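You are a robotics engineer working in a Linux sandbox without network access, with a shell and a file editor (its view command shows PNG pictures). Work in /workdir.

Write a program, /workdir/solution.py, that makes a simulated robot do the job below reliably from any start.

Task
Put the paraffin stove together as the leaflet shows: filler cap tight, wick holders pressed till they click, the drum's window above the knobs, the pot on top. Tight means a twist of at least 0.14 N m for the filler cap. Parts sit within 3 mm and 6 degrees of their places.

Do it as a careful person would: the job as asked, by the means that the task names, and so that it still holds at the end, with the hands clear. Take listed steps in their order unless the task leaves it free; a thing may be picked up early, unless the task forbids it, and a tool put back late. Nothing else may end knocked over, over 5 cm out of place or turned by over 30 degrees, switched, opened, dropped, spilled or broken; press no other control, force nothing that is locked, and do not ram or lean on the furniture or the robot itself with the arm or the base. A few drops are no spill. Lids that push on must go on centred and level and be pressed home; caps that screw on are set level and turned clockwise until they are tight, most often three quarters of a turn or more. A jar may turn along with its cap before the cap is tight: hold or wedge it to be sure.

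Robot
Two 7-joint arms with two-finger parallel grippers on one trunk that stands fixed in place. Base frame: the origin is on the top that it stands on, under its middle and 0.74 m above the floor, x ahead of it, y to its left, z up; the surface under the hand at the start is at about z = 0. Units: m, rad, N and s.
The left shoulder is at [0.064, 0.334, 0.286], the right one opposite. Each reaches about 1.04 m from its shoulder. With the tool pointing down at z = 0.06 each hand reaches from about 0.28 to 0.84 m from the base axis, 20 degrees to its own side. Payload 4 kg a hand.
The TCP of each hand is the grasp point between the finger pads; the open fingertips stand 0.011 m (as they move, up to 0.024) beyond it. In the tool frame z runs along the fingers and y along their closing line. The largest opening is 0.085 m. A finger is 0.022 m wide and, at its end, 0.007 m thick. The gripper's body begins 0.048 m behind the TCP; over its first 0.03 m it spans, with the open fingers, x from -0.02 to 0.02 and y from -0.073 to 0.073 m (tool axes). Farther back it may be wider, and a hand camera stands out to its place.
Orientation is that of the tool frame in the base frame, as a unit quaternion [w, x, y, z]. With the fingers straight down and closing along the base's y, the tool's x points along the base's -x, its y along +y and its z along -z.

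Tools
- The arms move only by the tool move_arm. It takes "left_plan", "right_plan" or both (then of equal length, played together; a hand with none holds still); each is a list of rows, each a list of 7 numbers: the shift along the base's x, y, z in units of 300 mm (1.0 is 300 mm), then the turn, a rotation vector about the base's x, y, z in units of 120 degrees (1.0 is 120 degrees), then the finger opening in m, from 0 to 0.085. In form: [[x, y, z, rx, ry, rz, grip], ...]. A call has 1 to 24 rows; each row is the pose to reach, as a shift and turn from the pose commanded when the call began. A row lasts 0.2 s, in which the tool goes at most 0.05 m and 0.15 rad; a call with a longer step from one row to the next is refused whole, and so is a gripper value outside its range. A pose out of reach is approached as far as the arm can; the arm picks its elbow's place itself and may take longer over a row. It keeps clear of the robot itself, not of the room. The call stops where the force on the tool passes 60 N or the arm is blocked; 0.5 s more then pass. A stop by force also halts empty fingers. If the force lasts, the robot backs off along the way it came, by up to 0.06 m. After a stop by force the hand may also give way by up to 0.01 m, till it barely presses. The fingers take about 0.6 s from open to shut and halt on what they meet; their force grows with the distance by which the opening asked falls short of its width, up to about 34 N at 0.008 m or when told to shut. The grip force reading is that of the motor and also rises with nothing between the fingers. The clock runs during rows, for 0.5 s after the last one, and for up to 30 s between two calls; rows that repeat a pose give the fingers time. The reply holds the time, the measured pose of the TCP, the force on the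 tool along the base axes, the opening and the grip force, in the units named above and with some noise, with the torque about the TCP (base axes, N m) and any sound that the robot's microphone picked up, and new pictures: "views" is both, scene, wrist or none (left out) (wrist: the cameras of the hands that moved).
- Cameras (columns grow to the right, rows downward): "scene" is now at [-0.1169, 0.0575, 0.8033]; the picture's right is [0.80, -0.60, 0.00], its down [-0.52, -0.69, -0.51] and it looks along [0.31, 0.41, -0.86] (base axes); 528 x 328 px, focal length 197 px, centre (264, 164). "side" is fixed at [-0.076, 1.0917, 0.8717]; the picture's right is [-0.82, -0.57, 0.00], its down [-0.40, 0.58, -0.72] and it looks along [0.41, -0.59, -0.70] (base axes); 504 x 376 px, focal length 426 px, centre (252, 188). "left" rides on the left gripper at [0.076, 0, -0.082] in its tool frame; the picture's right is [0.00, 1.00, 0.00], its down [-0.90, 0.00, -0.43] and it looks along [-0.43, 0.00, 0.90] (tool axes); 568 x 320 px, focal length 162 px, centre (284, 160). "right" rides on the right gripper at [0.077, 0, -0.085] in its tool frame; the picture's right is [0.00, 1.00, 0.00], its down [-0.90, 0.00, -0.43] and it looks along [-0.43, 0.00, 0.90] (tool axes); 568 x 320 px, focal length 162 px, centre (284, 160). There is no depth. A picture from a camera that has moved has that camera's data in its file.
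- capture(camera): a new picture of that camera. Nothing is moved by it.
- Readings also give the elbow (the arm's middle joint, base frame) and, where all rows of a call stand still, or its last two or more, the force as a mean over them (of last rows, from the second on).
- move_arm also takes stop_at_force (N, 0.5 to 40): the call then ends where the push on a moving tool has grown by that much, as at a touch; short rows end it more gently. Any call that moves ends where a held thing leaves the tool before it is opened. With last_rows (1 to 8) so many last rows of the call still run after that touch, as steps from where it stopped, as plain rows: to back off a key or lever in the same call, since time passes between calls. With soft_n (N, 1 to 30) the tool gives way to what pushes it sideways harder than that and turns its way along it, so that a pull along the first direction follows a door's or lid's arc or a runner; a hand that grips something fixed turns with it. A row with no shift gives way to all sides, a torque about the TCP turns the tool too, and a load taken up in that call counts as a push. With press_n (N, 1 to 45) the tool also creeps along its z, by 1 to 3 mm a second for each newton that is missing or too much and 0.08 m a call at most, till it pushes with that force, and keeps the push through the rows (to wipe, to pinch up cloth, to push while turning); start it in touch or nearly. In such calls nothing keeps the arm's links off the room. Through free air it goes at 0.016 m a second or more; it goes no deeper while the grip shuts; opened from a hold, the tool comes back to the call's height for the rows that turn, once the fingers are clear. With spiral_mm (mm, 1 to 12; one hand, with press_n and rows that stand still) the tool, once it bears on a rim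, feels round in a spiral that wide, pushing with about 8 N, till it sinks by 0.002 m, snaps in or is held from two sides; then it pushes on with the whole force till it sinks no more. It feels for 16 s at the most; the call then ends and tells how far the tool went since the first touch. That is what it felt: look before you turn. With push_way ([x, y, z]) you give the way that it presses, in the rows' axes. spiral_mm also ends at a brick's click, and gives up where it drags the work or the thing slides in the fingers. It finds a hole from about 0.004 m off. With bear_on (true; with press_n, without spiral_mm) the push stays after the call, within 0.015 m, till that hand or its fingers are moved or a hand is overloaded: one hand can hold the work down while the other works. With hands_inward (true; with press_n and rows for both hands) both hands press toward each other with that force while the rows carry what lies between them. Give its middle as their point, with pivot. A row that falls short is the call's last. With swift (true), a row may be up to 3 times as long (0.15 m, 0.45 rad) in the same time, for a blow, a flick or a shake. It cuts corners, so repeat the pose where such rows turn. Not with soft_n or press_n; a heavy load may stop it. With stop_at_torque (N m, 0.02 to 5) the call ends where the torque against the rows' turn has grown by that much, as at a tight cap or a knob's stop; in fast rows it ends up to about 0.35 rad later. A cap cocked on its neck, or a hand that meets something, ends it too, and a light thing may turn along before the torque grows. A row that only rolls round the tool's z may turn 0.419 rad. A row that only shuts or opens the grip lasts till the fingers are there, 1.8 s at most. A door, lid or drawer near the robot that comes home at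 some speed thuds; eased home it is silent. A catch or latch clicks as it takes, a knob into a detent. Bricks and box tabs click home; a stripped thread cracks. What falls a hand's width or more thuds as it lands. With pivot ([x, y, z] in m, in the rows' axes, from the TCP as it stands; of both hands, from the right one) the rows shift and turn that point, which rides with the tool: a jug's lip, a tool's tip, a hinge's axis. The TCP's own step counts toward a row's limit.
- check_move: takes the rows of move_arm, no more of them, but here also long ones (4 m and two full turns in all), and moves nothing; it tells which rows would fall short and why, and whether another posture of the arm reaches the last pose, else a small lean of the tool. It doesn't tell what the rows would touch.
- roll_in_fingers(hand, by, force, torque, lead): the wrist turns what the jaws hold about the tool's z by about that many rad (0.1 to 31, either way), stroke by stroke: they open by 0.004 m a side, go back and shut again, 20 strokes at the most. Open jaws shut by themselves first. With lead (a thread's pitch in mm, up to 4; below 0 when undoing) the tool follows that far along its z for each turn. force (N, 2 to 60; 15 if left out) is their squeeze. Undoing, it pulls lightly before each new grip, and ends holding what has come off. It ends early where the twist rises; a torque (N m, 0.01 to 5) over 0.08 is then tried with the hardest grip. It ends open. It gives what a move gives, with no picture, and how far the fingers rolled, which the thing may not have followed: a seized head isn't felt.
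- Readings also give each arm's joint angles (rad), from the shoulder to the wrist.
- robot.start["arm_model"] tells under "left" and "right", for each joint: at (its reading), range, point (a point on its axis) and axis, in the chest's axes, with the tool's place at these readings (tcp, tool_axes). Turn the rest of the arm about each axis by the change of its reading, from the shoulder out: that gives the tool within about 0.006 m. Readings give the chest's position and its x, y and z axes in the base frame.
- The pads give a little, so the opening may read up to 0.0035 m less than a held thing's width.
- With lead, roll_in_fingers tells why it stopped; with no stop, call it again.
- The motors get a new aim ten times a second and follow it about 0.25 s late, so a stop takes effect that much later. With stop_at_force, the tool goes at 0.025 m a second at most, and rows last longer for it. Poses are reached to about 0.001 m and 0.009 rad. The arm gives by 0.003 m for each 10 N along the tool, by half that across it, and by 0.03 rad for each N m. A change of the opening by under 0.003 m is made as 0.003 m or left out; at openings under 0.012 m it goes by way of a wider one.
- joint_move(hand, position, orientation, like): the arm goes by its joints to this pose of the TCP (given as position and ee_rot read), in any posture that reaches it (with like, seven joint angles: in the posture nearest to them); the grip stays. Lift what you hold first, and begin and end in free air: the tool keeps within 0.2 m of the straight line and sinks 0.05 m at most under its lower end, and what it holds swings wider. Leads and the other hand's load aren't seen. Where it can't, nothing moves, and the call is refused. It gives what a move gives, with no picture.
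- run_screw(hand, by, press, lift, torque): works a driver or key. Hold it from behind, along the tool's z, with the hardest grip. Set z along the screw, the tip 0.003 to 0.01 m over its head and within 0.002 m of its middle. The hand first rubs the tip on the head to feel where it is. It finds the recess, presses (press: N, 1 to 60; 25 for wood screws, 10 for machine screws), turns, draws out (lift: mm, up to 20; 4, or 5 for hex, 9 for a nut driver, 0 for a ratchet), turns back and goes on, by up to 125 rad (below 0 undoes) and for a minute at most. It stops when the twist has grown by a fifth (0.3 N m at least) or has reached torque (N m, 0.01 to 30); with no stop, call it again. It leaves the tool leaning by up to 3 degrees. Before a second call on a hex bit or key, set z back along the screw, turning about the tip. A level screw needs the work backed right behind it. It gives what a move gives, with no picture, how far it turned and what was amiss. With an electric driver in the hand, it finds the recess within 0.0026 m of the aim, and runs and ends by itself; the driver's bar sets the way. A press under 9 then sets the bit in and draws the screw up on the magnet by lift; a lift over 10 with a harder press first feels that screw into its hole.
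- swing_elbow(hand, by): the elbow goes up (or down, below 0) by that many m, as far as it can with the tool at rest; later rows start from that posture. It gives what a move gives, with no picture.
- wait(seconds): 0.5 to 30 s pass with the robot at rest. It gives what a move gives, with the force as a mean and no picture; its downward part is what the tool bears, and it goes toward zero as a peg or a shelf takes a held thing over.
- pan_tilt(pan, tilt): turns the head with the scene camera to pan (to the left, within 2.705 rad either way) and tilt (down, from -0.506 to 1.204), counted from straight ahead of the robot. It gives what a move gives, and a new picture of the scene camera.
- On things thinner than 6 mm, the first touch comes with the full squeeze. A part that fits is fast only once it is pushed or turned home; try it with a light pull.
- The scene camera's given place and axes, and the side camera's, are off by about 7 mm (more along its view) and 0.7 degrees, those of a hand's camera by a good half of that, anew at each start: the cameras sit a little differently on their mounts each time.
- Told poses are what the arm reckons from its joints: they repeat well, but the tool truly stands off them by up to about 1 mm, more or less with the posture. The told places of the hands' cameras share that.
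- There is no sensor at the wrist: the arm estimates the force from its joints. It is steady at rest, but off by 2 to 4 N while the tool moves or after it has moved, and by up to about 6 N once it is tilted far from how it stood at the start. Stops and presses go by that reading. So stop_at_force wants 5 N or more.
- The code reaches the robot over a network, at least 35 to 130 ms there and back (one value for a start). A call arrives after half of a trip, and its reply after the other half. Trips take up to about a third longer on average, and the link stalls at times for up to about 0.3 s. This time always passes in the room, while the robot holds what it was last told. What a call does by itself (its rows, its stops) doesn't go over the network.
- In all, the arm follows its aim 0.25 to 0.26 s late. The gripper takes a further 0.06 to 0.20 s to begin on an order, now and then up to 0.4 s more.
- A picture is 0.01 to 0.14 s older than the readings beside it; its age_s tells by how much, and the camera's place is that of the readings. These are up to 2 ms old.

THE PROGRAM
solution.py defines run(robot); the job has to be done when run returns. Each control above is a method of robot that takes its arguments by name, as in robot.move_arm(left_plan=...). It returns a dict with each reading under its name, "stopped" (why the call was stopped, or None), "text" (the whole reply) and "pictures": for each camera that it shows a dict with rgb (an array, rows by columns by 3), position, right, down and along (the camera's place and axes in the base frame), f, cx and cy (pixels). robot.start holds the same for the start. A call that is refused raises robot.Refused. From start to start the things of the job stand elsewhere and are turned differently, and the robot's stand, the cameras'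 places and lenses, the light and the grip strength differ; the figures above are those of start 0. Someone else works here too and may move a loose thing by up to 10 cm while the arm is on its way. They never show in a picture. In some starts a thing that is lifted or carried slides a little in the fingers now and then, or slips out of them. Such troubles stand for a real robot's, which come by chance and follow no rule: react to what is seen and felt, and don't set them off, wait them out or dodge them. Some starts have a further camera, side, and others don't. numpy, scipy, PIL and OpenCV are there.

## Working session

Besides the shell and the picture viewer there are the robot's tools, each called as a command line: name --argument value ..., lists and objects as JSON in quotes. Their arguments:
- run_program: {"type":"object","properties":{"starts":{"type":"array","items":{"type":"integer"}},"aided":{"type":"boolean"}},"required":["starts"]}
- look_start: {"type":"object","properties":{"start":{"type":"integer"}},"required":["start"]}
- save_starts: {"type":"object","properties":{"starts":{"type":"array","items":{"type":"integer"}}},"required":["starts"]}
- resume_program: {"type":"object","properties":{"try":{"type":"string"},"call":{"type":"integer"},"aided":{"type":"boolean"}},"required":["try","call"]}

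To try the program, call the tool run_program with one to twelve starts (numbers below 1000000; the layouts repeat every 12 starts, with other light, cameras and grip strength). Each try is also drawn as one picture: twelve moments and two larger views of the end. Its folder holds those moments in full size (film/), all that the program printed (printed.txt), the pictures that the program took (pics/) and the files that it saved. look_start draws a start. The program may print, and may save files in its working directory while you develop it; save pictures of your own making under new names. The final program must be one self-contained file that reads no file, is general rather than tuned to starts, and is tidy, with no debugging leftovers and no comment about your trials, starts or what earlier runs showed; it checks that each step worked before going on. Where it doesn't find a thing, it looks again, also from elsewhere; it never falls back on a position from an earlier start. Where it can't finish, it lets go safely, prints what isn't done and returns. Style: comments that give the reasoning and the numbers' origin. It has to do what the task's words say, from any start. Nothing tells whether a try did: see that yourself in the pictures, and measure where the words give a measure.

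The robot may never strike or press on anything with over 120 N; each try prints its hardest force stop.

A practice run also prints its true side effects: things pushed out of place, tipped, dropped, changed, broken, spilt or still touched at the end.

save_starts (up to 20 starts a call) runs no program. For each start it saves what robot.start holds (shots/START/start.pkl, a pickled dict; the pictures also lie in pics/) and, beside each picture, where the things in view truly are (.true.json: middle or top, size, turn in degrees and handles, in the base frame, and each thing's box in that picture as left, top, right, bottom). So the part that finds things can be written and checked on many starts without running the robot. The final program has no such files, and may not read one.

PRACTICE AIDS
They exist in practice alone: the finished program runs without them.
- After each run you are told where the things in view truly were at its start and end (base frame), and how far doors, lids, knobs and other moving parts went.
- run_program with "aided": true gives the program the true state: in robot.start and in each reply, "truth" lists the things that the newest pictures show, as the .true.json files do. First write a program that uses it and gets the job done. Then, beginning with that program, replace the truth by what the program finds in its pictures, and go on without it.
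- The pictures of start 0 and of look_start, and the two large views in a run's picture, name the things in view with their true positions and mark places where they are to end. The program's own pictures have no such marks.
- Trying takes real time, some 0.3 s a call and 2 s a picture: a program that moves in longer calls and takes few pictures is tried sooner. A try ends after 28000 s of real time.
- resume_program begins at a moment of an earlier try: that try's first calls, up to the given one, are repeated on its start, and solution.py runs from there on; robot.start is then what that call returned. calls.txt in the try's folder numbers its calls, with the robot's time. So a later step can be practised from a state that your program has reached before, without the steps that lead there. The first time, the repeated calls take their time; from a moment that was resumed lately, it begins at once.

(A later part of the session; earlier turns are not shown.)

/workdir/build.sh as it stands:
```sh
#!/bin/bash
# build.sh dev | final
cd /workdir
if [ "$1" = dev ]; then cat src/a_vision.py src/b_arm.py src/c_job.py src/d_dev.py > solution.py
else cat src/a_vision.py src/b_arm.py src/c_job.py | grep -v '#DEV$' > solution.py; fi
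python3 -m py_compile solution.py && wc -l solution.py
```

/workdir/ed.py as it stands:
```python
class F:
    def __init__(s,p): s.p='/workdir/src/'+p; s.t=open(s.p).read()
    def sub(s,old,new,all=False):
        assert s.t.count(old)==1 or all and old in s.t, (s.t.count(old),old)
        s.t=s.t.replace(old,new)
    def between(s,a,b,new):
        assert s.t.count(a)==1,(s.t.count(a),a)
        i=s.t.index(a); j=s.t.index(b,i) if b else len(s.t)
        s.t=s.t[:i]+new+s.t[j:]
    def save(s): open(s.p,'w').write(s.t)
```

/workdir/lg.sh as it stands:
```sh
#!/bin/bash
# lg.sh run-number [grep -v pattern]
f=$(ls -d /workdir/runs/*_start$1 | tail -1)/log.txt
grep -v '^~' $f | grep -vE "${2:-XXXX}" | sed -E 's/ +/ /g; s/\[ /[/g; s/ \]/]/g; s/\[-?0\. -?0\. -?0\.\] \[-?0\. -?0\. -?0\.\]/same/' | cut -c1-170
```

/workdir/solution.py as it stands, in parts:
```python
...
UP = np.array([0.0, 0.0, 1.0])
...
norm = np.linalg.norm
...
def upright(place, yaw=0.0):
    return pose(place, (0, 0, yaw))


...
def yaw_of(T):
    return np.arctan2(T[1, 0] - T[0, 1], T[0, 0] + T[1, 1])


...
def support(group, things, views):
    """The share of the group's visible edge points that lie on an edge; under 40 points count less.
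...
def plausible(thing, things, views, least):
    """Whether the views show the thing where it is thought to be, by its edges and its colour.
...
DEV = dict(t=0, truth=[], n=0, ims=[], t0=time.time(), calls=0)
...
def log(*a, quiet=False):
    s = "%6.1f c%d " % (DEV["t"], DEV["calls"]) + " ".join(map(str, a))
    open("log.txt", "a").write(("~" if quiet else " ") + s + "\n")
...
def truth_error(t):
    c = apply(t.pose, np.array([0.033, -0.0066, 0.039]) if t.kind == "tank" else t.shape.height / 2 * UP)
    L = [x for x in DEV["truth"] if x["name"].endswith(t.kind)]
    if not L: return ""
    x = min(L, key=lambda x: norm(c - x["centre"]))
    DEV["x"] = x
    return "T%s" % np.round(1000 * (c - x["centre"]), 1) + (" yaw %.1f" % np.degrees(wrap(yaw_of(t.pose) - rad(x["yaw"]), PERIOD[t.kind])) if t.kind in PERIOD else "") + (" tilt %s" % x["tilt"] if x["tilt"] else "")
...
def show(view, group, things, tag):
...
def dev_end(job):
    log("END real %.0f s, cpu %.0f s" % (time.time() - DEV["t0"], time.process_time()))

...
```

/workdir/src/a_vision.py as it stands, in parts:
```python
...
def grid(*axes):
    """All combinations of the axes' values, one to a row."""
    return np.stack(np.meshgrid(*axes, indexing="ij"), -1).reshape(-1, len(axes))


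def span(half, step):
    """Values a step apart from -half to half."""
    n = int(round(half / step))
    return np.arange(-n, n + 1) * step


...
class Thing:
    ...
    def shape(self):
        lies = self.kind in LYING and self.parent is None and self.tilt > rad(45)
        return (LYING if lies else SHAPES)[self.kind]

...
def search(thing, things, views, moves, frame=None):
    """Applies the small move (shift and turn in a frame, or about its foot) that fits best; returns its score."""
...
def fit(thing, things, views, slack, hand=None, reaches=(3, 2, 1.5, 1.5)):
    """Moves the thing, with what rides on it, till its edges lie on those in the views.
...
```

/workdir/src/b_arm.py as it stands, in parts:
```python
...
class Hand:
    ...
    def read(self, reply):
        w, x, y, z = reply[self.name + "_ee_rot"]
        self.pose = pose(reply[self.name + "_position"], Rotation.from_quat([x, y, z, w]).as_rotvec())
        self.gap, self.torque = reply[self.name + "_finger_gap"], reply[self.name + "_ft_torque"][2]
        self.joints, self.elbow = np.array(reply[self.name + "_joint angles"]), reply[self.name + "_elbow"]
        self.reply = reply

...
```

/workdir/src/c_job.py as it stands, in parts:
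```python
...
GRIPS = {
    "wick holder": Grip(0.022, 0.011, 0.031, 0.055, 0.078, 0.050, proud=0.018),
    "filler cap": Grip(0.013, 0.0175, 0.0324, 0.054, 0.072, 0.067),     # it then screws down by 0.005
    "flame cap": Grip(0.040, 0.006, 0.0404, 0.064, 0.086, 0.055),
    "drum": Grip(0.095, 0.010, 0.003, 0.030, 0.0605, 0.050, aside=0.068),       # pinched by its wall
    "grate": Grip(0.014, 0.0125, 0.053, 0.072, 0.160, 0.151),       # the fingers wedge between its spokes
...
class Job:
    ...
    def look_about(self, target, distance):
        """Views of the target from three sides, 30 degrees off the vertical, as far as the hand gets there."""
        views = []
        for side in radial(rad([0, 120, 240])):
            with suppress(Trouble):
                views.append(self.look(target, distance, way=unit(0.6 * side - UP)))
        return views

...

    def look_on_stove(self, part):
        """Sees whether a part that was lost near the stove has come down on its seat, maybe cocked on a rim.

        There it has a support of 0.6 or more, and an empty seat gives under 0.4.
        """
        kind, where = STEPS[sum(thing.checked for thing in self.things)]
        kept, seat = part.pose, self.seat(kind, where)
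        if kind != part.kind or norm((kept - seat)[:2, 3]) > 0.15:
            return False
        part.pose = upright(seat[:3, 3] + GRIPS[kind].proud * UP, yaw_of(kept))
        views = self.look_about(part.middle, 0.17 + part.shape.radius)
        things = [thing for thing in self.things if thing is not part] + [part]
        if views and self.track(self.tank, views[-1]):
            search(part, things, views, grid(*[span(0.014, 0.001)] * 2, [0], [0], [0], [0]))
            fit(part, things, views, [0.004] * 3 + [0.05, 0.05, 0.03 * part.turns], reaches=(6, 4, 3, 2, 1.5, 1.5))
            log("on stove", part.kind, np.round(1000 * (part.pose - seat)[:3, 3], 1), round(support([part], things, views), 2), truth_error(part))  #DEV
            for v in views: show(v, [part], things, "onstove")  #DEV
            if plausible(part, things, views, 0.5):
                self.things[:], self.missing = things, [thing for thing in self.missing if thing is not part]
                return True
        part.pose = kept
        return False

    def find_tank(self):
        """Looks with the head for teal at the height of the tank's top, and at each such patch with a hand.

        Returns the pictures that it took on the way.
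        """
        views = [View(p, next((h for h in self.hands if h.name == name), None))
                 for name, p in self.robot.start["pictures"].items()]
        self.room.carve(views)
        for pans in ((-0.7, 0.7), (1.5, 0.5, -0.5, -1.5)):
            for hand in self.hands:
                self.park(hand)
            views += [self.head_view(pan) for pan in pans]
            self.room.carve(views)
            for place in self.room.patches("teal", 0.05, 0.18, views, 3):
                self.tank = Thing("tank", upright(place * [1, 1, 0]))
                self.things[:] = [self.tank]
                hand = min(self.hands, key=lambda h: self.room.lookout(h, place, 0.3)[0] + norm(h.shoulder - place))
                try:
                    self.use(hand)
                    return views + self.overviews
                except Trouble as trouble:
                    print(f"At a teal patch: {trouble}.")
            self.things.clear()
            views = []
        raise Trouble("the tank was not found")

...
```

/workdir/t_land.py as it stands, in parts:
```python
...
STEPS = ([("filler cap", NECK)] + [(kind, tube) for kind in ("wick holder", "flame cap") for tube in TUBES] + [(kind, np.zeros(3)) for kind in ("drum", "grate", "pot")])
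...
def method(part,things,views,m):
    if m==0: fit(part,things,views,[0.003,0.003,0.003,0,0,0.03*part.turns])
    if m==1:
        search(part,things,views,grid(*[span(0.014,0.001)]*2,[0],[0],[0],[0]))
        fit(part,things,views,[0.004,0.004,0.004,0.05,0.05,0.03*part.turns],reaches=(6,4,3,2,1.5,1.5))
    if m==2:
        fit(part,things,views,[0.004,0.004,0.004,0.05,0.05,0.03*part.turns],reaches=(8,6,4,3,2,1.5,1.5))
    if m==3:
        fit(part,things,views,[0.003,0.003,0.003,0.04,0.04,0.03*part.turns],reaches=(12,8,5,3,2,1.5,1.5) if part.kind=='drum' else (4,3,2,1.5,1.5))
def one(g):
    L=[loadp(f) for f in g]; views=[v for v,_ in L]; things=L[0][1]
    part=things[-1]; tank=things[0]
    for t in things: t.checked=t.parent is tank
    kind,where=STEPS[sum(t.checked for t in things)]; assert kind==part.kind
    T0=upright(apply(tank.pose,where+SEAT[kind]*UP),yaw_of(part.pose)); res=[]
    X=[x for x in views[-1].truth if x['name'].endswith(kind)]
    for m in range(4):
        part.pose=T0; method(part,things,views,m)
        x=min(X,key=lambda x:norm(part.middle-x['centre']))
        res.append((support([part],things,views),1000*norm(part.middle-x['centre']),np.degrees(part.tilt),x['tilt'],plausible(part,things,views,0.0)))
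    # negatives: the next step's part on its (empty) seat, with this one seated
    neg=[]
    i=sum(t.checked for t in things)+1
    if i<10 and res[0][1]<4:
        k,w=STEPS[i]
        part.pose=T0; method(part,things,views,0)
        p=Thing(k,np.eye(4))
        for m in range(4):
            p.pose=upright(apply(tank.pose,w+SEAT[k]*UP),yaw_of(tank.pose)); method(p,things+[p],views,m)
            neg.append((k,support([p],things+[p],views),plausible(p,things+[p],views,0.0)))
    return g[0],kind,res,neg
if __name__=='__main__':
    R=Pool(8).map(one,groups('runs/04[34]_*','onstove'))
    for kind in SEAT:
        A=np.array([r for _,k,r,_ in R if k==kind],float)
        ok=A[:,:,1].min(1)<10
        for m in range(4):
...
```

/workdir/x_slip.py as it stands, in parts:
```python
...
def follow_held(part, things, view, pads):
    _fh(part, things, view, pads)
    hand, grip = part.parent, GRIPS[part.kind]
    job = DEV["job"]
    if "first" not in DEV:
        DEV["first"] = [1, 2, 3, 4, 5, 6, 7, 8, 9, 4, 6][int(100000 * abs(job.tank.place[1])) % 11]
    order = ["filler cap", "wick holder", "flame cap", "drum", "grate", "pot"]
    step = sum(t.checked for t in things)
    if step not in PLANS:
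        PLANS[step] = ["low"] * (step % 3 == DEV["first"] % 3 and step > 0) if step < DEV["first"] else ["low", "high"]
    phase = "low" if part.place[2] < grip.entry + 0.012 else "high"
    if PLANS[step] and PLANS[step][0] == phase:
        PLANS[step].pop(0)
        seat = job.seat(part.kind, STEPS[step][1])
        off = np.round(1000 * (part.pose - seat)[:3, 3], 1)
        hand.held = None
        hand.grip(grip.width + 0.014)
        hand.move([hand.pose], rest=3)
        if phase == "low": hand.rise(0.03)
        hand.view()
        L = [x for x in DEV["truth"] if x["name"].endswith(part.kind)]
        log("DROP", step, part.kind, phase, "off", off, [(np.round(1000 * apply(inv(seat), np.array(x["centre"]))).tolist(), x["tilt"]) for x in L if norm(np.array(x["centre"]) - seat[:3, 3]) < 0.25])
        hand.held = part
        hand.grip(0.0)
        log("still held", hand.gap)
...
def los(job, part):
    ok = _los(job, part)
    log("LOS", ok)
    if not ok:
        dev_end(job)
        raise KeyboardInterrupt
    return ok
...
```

```bash
cd /workdir; for s in 1 2 4 6; do ./lg.sh $s | grep -E "on stove|hold|inspect|down|TABLE"; done | cut -c1-160; python3 - <<'E'
s=open('t_land.py').read()
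s=s.replace("kind,where=STEPS[sum(t.checked for t in things)]; assert kind==part.kind","kind,where=STEPS[7 if part.kind=='drum' else sum(t.checked for t in things)]; assert kind==part.kind")
a=s.index("    if m==0:"); b=s.index("def one")
s=s[:a]+'''    r=part.shape.radius
    if m==0:
        search(part,things,views,grid(*[span(0.014,0.001)]*2,[0],[0],[0],[0]))
        fit(part,things,views,[0.004,0.004,0.004,0.05,0.05,0.03*part.turns],reaches=(6,4,3,2,1.5,1.5))
    if m==1:
        search(part,things,views,grid(*[span(r/2,r/40)]*2,[0],[0],[0],[0]))
        fit(part,things,views,[0.004,0.004,0.004,0.05,0.05,0.03*part.turns],reaches=(8,6,4,3,2,1.5,1.5))
    if m==2:
        search(part,things,views,grid(*[span(r/2,r/30)]*2,[0,r/10],[0],[0],[0]))
        fit(part,things,views,[0.004,0.004,0.004,0.05,0.05,0.06*part.turns],reaches=(12,8,6,4,3,2,1.5,1.5))
    if m==3:
        search(part,things,views,grid(*[span(r/2,r/40)]*2,[0],[0],[0],[0]))
        fit(part,things,views,[0.004,0.004,0.004,0.05,0.05,0.06*part.turns],reaches=(10,8,6,4,3,2,1.5,1.5))
'''+s[b:]
s=s.replace("runs/04[34]_*","runs/04[346]_*").replace("ok=A[:,:,1].min(1)<10","ok=A[:,:,1].min(1)<40").replace("if i<10 and res[0][1]<4:","if i<10 and res[0][1]<4 and '046' not in g[0]:").replace("Pool(8)","Pool(2)")
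s+='''    for g,k,r,_ in R:
        if k=='drum' and r[0][3]>1: print(g,np.round(np.array(r,float)[:,:4],2).tolist())
'''
open('t_land.py','w').write(s)
E
time python3 t_land.py
```

```text
 127.3 c58 on stove drum [-0.8 -3.9 6.1] 0.81 T[0.1 -0.3 -0.1] yaw -1.3 tilt 5
 169.5 c83 on stove drum [4.3 -1.6 6.4] 0.84 T[-0.3 0.4 0.2] yaw -0.6 tilt 5
 212.5 c107 on stove drum [-2.1 -4.6 6.7] 0.8 T[-0.2 -0.1 0.5] yaw -0.2 tilt 5
 157.2 c73 on stove drum [-14.1 0.9 -0.] 0.26 T[10.5 2.5 -7.] yaw -0.8 tilt 6
 157.2 c73 TABLE SEARCH
 169.2 c83 on stove drum [-4.1 6.2 7.5] 0.82 T[-0.1 0.2 0.2] yaw -2.2 tilt 6
 206.2 c107 on stove drum [4.3 -4.1 1.7] 0.31 T[-6.9 7.8 -6.4] yaw -5.2 tilt 7
 206.2 c107 TABLE SEARCH
 131.8 c63 on stove drum [-2.7 -3.6 5.6] 0.68 T[0.3 0.2 -0.6] yaw 6.0 tilt 5
 174.4 c88 TABLE SEARCH
wick holder 0 26 sup min 0.61 med 0.68 err max 2.0 tilterr 1.0 colour True miss [] neg max 0.29 negcol 1 28
wick holder 1 26 sup min 0.61 med 0.68 err max 2.0 tilterr 1.0 colour True miss [] neg max 0.29 negcol 1 28
wick holder 2 26 sup min 0.60 med 0.68 err max 2.0 tilterr 1.0 colour True miss [] neg max 0.28 negcol 3 28
wick holder 3 26 sup min 0.59 med 0.68 err max 2.0 tilterr 1.0 colour True miss [] neg max 0.30 negcol 1 28
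filler cap 0 12 sup min 0.64 med 0.67 err max 1.4 tilterr 2.3 colour True miss [0.29 0.25] neg max 0.00 negcol 0 0
filler cap 1 12 sup min 0.63 med 0.67 err max 1.4 tilterr 2.3 colour True miss [0.45 0.28] neg max 0.00 negcol 0 0
filler cap 2 12 sup min 0.64 med 0.67 err max 1.4 tilterr 2.2 colour True miss [0.44 0.4 ] neg max 0.00 negcol 0 0
filler cap 3 12 sup min 0.64 med 0.67 err max 1.4 tilterr 2.4 colour True miss [0.45 0.28] neg max 0.00 negcol 0 0
flame cap 0 32 sup min 0.67 med 0.76 err max 2.3 tilterr 1.1 colour True miss [] neg max 0.39 negcol 2 26
flame cap 1 32 sup min 0.68 med 0.76 err max 2.3 tilterr 1.1 colour True miss [] neg max 0.36 negcol 2 26
flame cap 2 32 sup min 0.68 med 0.76 err max 2.3 tilterr 1.1 colour True miss [] neg max 0.39 negcol 6 26
flame cap 3 32 sup min 0.68 med 0.76 err max 2.3 tilterr 1.1 colour True miss [] neg max 0.37 negcol 6 26
drum 0 21 sup min 0.25 med 0.84 err max 13.1 tilterr 5.1 colour True miss [] neg max 0.16 negcol 14 14
drum 1 21 sup min 0.30 med 0.85 err max 10.7 tilterr 4.7 colour True miss [] neg max 0.15 negcol 14 14
drum 2 21 sup min 0.71 med 0.84 err max 1.1 tilterr 0.5 colour True miss [] neg max 0.17 negcol 14 14
drum 3 21 sup min 0.71 med 0.85 err max 1.1 tilterr 0.5 colour True miss [] neg max 0.16 negcol 14 14
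grate 0 10 sup min 0.79 med 0.81 err max 1.5 tilterr 0.7 colour True miss [] neg max 0.31 negcol 0 14
grate 1 10 sup min 0.79 med 0.81 err max 1.5 tilterr 0.7 colour True miss [] neg max 0.30 negcol 0 14
grate 2 10 sup min 0.79 med 0.81 err max 1.5 tilterr 0.7 colour True miss [] neg max 0.30 negcol 3 14
grate 3 10 sup min 0.79 med 0.81 err max 1.5 tilterr 0.7 colour True miss [] neg max 0.31 negcol 2 14
pot 0 10 sup min 0.74 med 0.81 err max 1.5 tilterr 0.6 colour True miss [] neg max 0.31 negcol 7 10
pot 1 10 sup min 0.74 med 0.81 err max 1.5 tilterr 0.7 colour True miss [] neg max 0.30 negcol 8 10
pot 2 10 sup min 0.74 med 0.81 err max 1.5 tilterr 0.6 colour True miss [] neg max 0.30 negcol 8 10
pot 3 10 sup min 0.74 med 0.81 err max 1.5 tilterr 0.7 colour True miss [] neg max 0.29 negcol 9 10
runs/044_start0/o/120_onstove.pkl [[0.87, 0.28, 6.11, 6.0], [0.88, 0.28, 6.11, 6.0], [0.88, 0.28, 6.11, 6.0], [0.87, 0.28, 6.11, 6.0]]
runs/044_start1/o/148_onstove.pkl [[0.85, 0.81, 3.85, 4.0], [0.85, 0.81, 3.85, 4.0], [0.84, 0.82, 3.84, 4.0], [0.85, 0.82, 3.84, 4.0]]
runs/046_start1/o/008_onstove.pkl [[0.81, 0.37, 4.66, 5.0], [0.81, 0.37, 4.67, 5.0], [0.81, 0.35, 4.68, 5.0], [0.81, 0.37, 4.66, 5.0]]
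runs/046_start1/o/016_onstove.pkl [[0.84, 0.55, 5.06, 5.0], [0.84, 0.56, 5.06, 5.0], [0.84, 0.56, 5.06, 5.0], [0.84, 0.55, 5.05, 5.0]]
runs/046_start1/o/024_onstove.pkl [[0.8, 0.54, 5.07, 5.0], [0.8, 0.54, 5.07, 5.0], [0.8, 0.54, 5.08, 5.0], [0.8, 0.54, 5.07, 5.0]]
runs/046_start2/o/010_onstove.pkl [[0.25, 13.06, 0.86, 6.0], [0.3, 10.7, 1.33, 6.0], [0.79, 0.99, 6.39, 6.0], [0.79, 0.99, 6.4, 6.0]]
runs/046_start4/o/012_onstove.pkl [[0.82, 0.33, 5.53, 6.0], [0.82, 0.33, 5.53, 6.0], [0.82, 0.33, 5.53, 6.0], [0.82, 0.33, 5.53, 6.0]]
runs/046_start4/o/020_onstove.pkl [[0.31, 12.23, 4.45, 7.0], [0.93, 0.83, 6.51, 7.0], [0.93, 0.83, 6.52, 7.0], [0.93, 0.83, 6.51, 7.0]]
runs/046_start6/o/008_onstove.pkl [[0.68, 0.67, 4.68, 5.0], [0.68, 0.66, 4.67, 5.0], [0.73, 0.74, 4.75, 5.0], [0.72, 0.63, 4.67, 5.0]]
real	2m43.077s
user	5m3.360s
sys	0m11.912s
```

```bash
cd /workdir; ./lg.sh 6 | tail -8; ls runs/046_start6/o | tail -4
```

```text
 80.6 c35 window True 0.54 -42.3 T[0.1 0.2 0.] yaw 0.7
 108.8 c53 DROP
 109.8 c55 TROUBLE the drum slipped out of the fingers T[3. 8.8 -56.] yaw 5.3 tilt 5
 131.8 c63 on stove drum [-2.7 -3.6 5.6] 0.68 T[0.3 0.2 -0.6] yaw 6.0 tilt 5
 152.3 c78 DROP
 153.3 c80 TROUBLE the drum slipped out of the fingers T[-11.4 -8.1 -57.] yaw 10.5 tilt 6
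 174.4 c88 LOST tank [0.303 0.491 0.] moved [0. 0.] 0.27 T[1.9 0.1 0.] yaw 0.3
 174.4 c88 TABLE SEARCH
014_trouble.jpg
014_trouble.pkl
015_lost.jpg
015_lost.pkl
```

```bash
cd /workdir; python3 - <<'E'
from ed import F
f=F('c_job.py')
f.between('    def look_on_stove(self, part):','    def find_tank(self):','''    def look_on_stove(self, part):
        """Sees whether a part that was lost near the stove has come down on its seat, maybe cocked on a rim.

        A part that is there has a support of about 0.6 or more, an empty seat under 0.45.
        """
        kind, where = STEPS[sum(thing.checked for thing in self.things)]
        kept, seat, radius = part.pose, self.seat(kind, where), part.shape.radius
        if kind != part.kind or norm((kept - seat)[:2, 3]) > 0.15:
            return False
        part.pose = upright(seat[:3, 3] + GRIPS[kind].proud * UP, yaw_of(kept))
        views = self.look_about(part.middle, 0.17 + radius)
        things = [thing for thing in self.things if thing is not part] + [part]
        search(part, things, views, grid(*[span(radius / 2, radius / 40)] * 2, [0], [0], [0], [0]))
        fit(part, things, views, [0.004] * 3 + [0.05, 0.05, 0.06 * part.turns], reaches=(10, 8, 6, 4, 3, 2, 1.5, 1.5))
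        log("on stove", part.kind, np.round(1000 * (part.pose - seat)[:3, 3], 1), round(support([part], things, views), 2), truth_error(part))  #DEV
        for v in views: show(v, [part], things, "onstove")  #DEV
        if not plausible(part, things, views, 0.52):
            part.pose = kept
            return False
        self.things[:], self.missing = things, [thing for thing in self.missing if thing is not part]
        return True

''')
f.save()
s=open('x_slip.py').read()
s=s.replace('''PLANS[step] = ["low"] * (step % 3 == DEV["first"] % 3 and step > 0) if step < DEV["first"] else ["low", "high"]''','''PLANS[step] = ["low"] * (DEV["first"] % 2) if step == 0 else ["high"] * (step % 3 == DEV["first"] % 3) if step < 7 else ["high"] * (2 if step == 7 else 1)''')
s=s.replace('''    if not ok:
        dev_end(job)''','''    if not ok and norm((part.pose - job.tank.pose)[:2, 3]) < 0.16:
        dev_end(job)''')
open('x_slip.py','w').write(s)
E
./build.sh dev; cat x_slip.py >> solution.py; python3 -m py_compile solution.py
```

```text
2115 solution.py
```

run_program --starts '[0,1,7,10]' --aided true

```text
start 0: the program ran to its end; ended at 874 s after 522 calls; force stops 0; side effects: none; picture: runs/047_start0/film.png
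truly, at the start (base frame, m): stove tank middle [0.342, 0.464, 0.039], turned -102.0 degrees; flame cap middle [0.311, 0.225, 0.034], turned -93.0 degrees; flame cap middle [0.307, 0.156, 0.034], turned -93.0 degrees; flame cap middle [0.303, 0.086, 0.034], turned -93.0 degrees; stove drum middle [0.426, 0.844, 0.061], turned -38.0 degrees; pot grate middle [0.291, 0.737, 0.017], turned -88.0 degrees; stone dizi pot middle [0.405, 0.108, 0.06], turned -93.0 degrees; wick holder middle [0.236, 0.229, 0.024], turned -93.0 degrees; wick holder middle [0.232, 0.16, 0.024], turned -93.0 degrees; wick holder middle [0.229, 0.09, 0.024], turned -93.0 degrees; filler cap middle [0.26, 0.031, 0.017], turned -93.0 degrees; right stove tray middle [0.361, 0.129, 0.007], turned -93.0 degrees; yellow t-shirt middle [0.201, -0.159, 0.033], its own corners (two of the hem, then the upper outer ends) [[0.137, -0.154, 0.001], [0.175, -0.164, 0.001], [0.226, -0.252, 0.001], [0.151, -0.08, 0.001]], the middle of its top edge [0.298, -0.175, 0.002], 22% lying open; stove leaflet middle [0.662, 0.355, 0.133], turned -89.0 degrees
truly, at the end (base frame, m): stove tank middle [0.257, 0.498, 0.039], turned -103.0 degrees; flame cap middle [0.246, 0.502, 0.083], turned -26.0 degrees; flame cap middle [0.261, 0.563, 0.083], turned -15.0 degrees; flame cap middle [0.307, 0.521, 0.083], turned -6.0 degrees; stove drum middle [0.27, 0.529, 0.105], turned -106.0 degrees; pot grate middle [0.271, 0.53, 0.162], turned -103.0 degrees; stone dizi pot middle [0.269, 0.529, 0.227], turned -14.0 degrees; wick holder middle [0.246, 0.502, 0.068], turned -26.0 degrees; wick holder middle [0.26, 0.564, 0.068], turned 21.0 degrees; wick holder middle [0.307, 0.52, 0.068], turned 23.0 degrees; filler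 cap middle [0.243, 0.406, 0.073], turned 95.0 degrees; left stove tray middle [0.38, 0.79, 0.007], turned -88.0 degrees; folded red t-shirt middle [0.151, -0.54, 0.01], turned -91.0 degrees
Trying again: the filler cap slipped out of the fingers.
Trying again: the wick holder slipped out of the fingers.
Trying again: the flame cap slipped out of the fingers.
Trying again: the drum slipped out of the fingers.
Trying again: the drum slipped out of the fingers.
Trying again: the grate slipped out of the fingers.
Trying again: the pot slipped out of the fingers.
The stove is together.

start 1: the program ran to its end; ended at 860 s after 507 calls; force stops 0; side effects: none; picture: runs/047_start1/film.png
truly, at the start (base frame, m): stove tank middle [0.307, 0.464, 0.039], turned -95.0 degrees; flame cap middle [0.301, 0.219, 0.034], turned -89.0 degrees; flame cap middle [0.302, 0.149, 0.034], turned -89.0 degrees; flame cap middle [0.303, 0.079, 0.034], turned -89.0 degrees; stove drum middle [0.392, 0.842, 0.061], turned -33.0 degrees; pot grate middle [0.268, 0.723, 0.017], turned -83.0 degrees; stone dizi pot middle [0.403, 0.108, 0.06], turned -89.0 degrees; wick holder middle [0.226, 0.218, 0.024], turned -89.0 degrees; wick holder middle [0.227, 0.148, 0.024], turned -89.0 degrees; wick holder middle [0.228, 0.078, 0.024], turned -89.0 degrees; filler cap middle [0.264, 0.021, 0.017], turned -89.0 degrees; stove leaflet middle [0.66, 0.4, 0.133], turned -91.0 degrees; right stove tray middle [0.358, 0.126, 0.007], turned -89.0 degrees; left stove tray middle [0.351, 0.785, 0.007], turned -83.0 degrees; yellow t-shirt middle [0.201, -0.159, 0.033], its own corners (two of the hem, then the upper outer ends) [[0.137, -0.154, 0.001], [0.175, -0.164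, 0.001], [0.226, -0.252, 0.001], [0.151, -0.08, 0.001]], the middle of its top edge [0.298, -0.175, 0.002], 22% lying open
truly, at the end (base frame, m): stove tank middle [0.306, 0.462, 0.039], turned -95.0 degrees; flame cap middle [0.295, 0.463, 0.083], turned -34.0 degrees; flame cap middle [0.3, 0.528, 0.083], turned -18.0 degrees; flame cap middle [0.353, 0.491, 0.083], turned -12.0 degrees; stove drum middle [0.317, 0.494, 0.105], turned -95.0 degrees; pot grate middle [0.318, 0.494, 0.162], turned -96.0 degrees; stone dizi pot middle [0.317, 0.494, 0.227], turned -21.0 degrees; wick holder middle [0.295, 0.463, 0.068], turned -46.0 degrees; wick holder middle [0.353, 0.491, 0.068], turned -66.0 degrees; wick holder middle [0.301, 0.527, 0.068], turned 24.0 degrees; filler cap middle [0.305, 0.368, 0.073], turned 167.0 degrees; left stove tray middle [0.351, 0.785, 0.007], turned -83.0 degrees; folded red t-shirt middle [0.151, -0.54, 0.01], turned -91.0 degrees
Trying again: the filler cap slipped out of the fingers.
Trying again: the wick holder slipped out of the fingers.
Trying again: the flame cap slipped out of the fingers.
Trying again: the drum slipped out of the fingers.
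Trying again: the drum slipped out of the fingers.
Trying again: the grate slipped out of the fingers.
Trying again: the pot slipped out of the fingers.
The stove is together.

start 7: the program ran to its end; ended at 950 s after 554 calls; force stops 0; side effects: none; picture: runs/047_start7/film.png
truly, at the start (base frame, m): stove tank middle [0.242, 0.008, 0.039], turned -63.0 degrees; flame cap middle [0.269, -0.23, 0.034], turned -94.0 degrees; flame cap middle [0.264, -0.3, 0.034], turned -94.0 degrees; flame cap middle [0.259, -0.369, 0.034], turned -94.0 degrees; stove drum middle [0.351, 0.409, 0.061], turned -36.0 degrees; pot grate middle [0.221, 0.295, 0.017], turned -86.0 degrees; stone dizi pot middle [0.361, -0.349, 0.06], turned -94.0 degrees; wick holder middle [0.194, -0.225, 0.024], turned -94.0 degrees; wick holder middle [0.189, -0.294, 0.024], turned -94.0 degrees; wick holder middle [0.184, -0.364, 0.024], turned -94.0 degrees; filler cap middle [0.215, -0.424, 0.017], turned -94.0 degrees; stove leaflet middle [0.624, -0.072, 0.133], turned -90.0 degrees; right stove tray middle [0.317, -0.327, 0.007], turned -94.0 degrees; yellow t-shirt middle [0.151, -0.609, 0.033], its own corners (two of the hem, then the upper outer ends) [[0.087, -0.604, 0.001], [0.125, -0.614, 0.001], [0.176, -0.702, 0.001], [0.101, -0.53, 0.001]], the middle of its top edge [0.248, -0.625, 0.002], 22% lying open
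truly, at the end (base frame, m): stove tank middle [0.241, 0.006, 0.039], turned -64.0 degrees; flame cap middle [0.266, 0.055, 0.083], turned -78.0 degrees; flame cap middle [0.202, 0.06, 0.083], turned -74.0 degrees; flame cap middle [0.231, 0.003, 0.083], turned -97.0 degrees; stove drum middle [0.232, 0.039, 0.105], turned -64.0 degrees; pot grate middle [0.233, 0.039, 0.162], turned -124.0 degrees; stone dizi pot middle [0.233, 0.039, 0.227], turned -29.0 degrees; wick holder middle [0.267, 0.055, 0.068], turned -98.0 degrees; wick holder middle [0.203, 0.06, 0.068], turned -99.0 degrees; wick holder middle [0.231, 0.002, 0.068], turned 143.0 degrees; filler cap middle [0.289, -0.074, 0.073], turned -179.0 degrees; yellow t-shirt middle [0.151, -0.609, 0.033], its own corners (two of the hem, then the upper outer ends) [[0.087, -0.604, 0.001], [0.125, -0.614, 0.001], [0.176, -0.702, 0.001], [0.101, -0.53, 0.001]], the middle of its top edge [0.248, -0.625, 0.002], 22% lying open
Trying again: the filler cap slipped out of the fingers.
Trying again: the left hand did not get where it was sent (it fell short).
Trying again: the wick holder slipped out of the fingers.
Trying again: the flame cap slipped out of the fingers.
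Trying again: the drum slipped out of the fingers.
Trying again: the drum slipped out of the fingers.
Trying again: the grate slipped out of the fingers.
Trying again: the pot slipped out of the fingers.
The stove is together.

start 10: the program ran to its end; ended at 942 s after 573 calls; force stops 0; side effects: none; picture: runs/047_start10/film.png
truly, at the start (base frame, m): stove tank middle [0.241, 0.466, 0.039], turned -94.0 degrees; flame cap middle [0.254, 0.218, 0.034], turned -89.0 degrees; flame cap middle [0.255, 0.149, 0.034], turned -89.0 degrees; flame cap middle [0.256, 0.079, 0.034], turned -89.0 degrees; stove drum middle [0.357, 0.849, 0.061], turned -47.0 degrees; pot grate middle [0.208, 0.762, 0.017], turned -97.0 degrees; stone dizi pot middle [0.356, 0.108, 0.06], turned -89.0 degrees; wick holder middle [0.179, 0.217, 0.024], turned -89.0 degrees; wick holder middle [0.18, 0.148, 0.024], turned -89.0 degrees; wick holder middle [0.181, 0.078, 0.024], turned -89.0 degrees; filler cap middle [0.217, 0.021, 0.017], turned -89.0 degrees; right stove tray middle [0.31, 0.126, 0.007], turned -89.0 degrees; stove leaflet middle [0.632, 0.4, 0.133], turned -92.0 degrees; yellow t-shirt middle [0.151, -0.159, 0.033], its own corners (two of the hem, then the upper outer ends) [[0.087, -0.154, 0.001], [0.125, -0.164, 0.001], [0.176, -0.252, 0.001], [0.101, -0.08, 0.001]], the middle of its top edge [0.248, -0.175, 0.002], 22% lying open; left stove tray middle [0.304, 0.802, 0.007], turned -97.0 degrees
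truly, at the end (base frame, m): stove tank middle [0.24, 0.464, 0.039], turned -95.0 degrees; flame cap middle [0.229, 0.465, 0.083], turned -24.0 degrees; flame cap middle [0.235, 0.529, 0.083], turned 6.0 degrees; flame cap middle [0.286, 0.494, 0.083], turned 0.0 degrees; stove drum middle [0.251, 0.497, 0.105], turned -94.0 degrees; pot grate middle [0.251, 0.497, 0.162], turned -154.0 degrees; stone dizi pot middle [0.251, 0.497, 0.227], turned -15.0 degrees; wick holder middle [0.229, 0.466, 0.068], turned -14.0 degrees; wick holder middle [0.234, 0.53, 0.068], turned 67.0 degrees; wick holder middle [0.287, 0.493, 0.068], turned -65.0 degrees; filler cap middle [0.24, 0.371, 0.073], turned 150.0 degrees; left stove tray middle [0.304, 0.802, 0.007], turned -97.0 degrees; folded red t-shirt middle [0.101, -0.54, 0.01], turned -91.0 degrees
Trying again: the filler cap slipped out of the fingers.
Trying again: the wick holder slipped out of the fingers.
Trying again: the flame cap slipped out of the fingers.
Trying again: the drum slipped out of the fingers.
Trying again: the drum slipped out of the fingers.
Trying again: the grate slipped out of the fingers.
Trying again: the pot slipped out of the fingers.
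The stove is together.
```

```bash
cd /workdir; ./build.sh final; cp solution.py final_d.py; rm -rf src_d; cp -r src src_d; awk 'length>120' solution.py; grep -c "DEV\|log(\|show(\|open(" solution.py; python3 -m pyflakes solution.py 2>/dev/null; diff final_c.py final_d.py | grep -c '^[<>]'
```

```text
2014 solution.py
0
101
```

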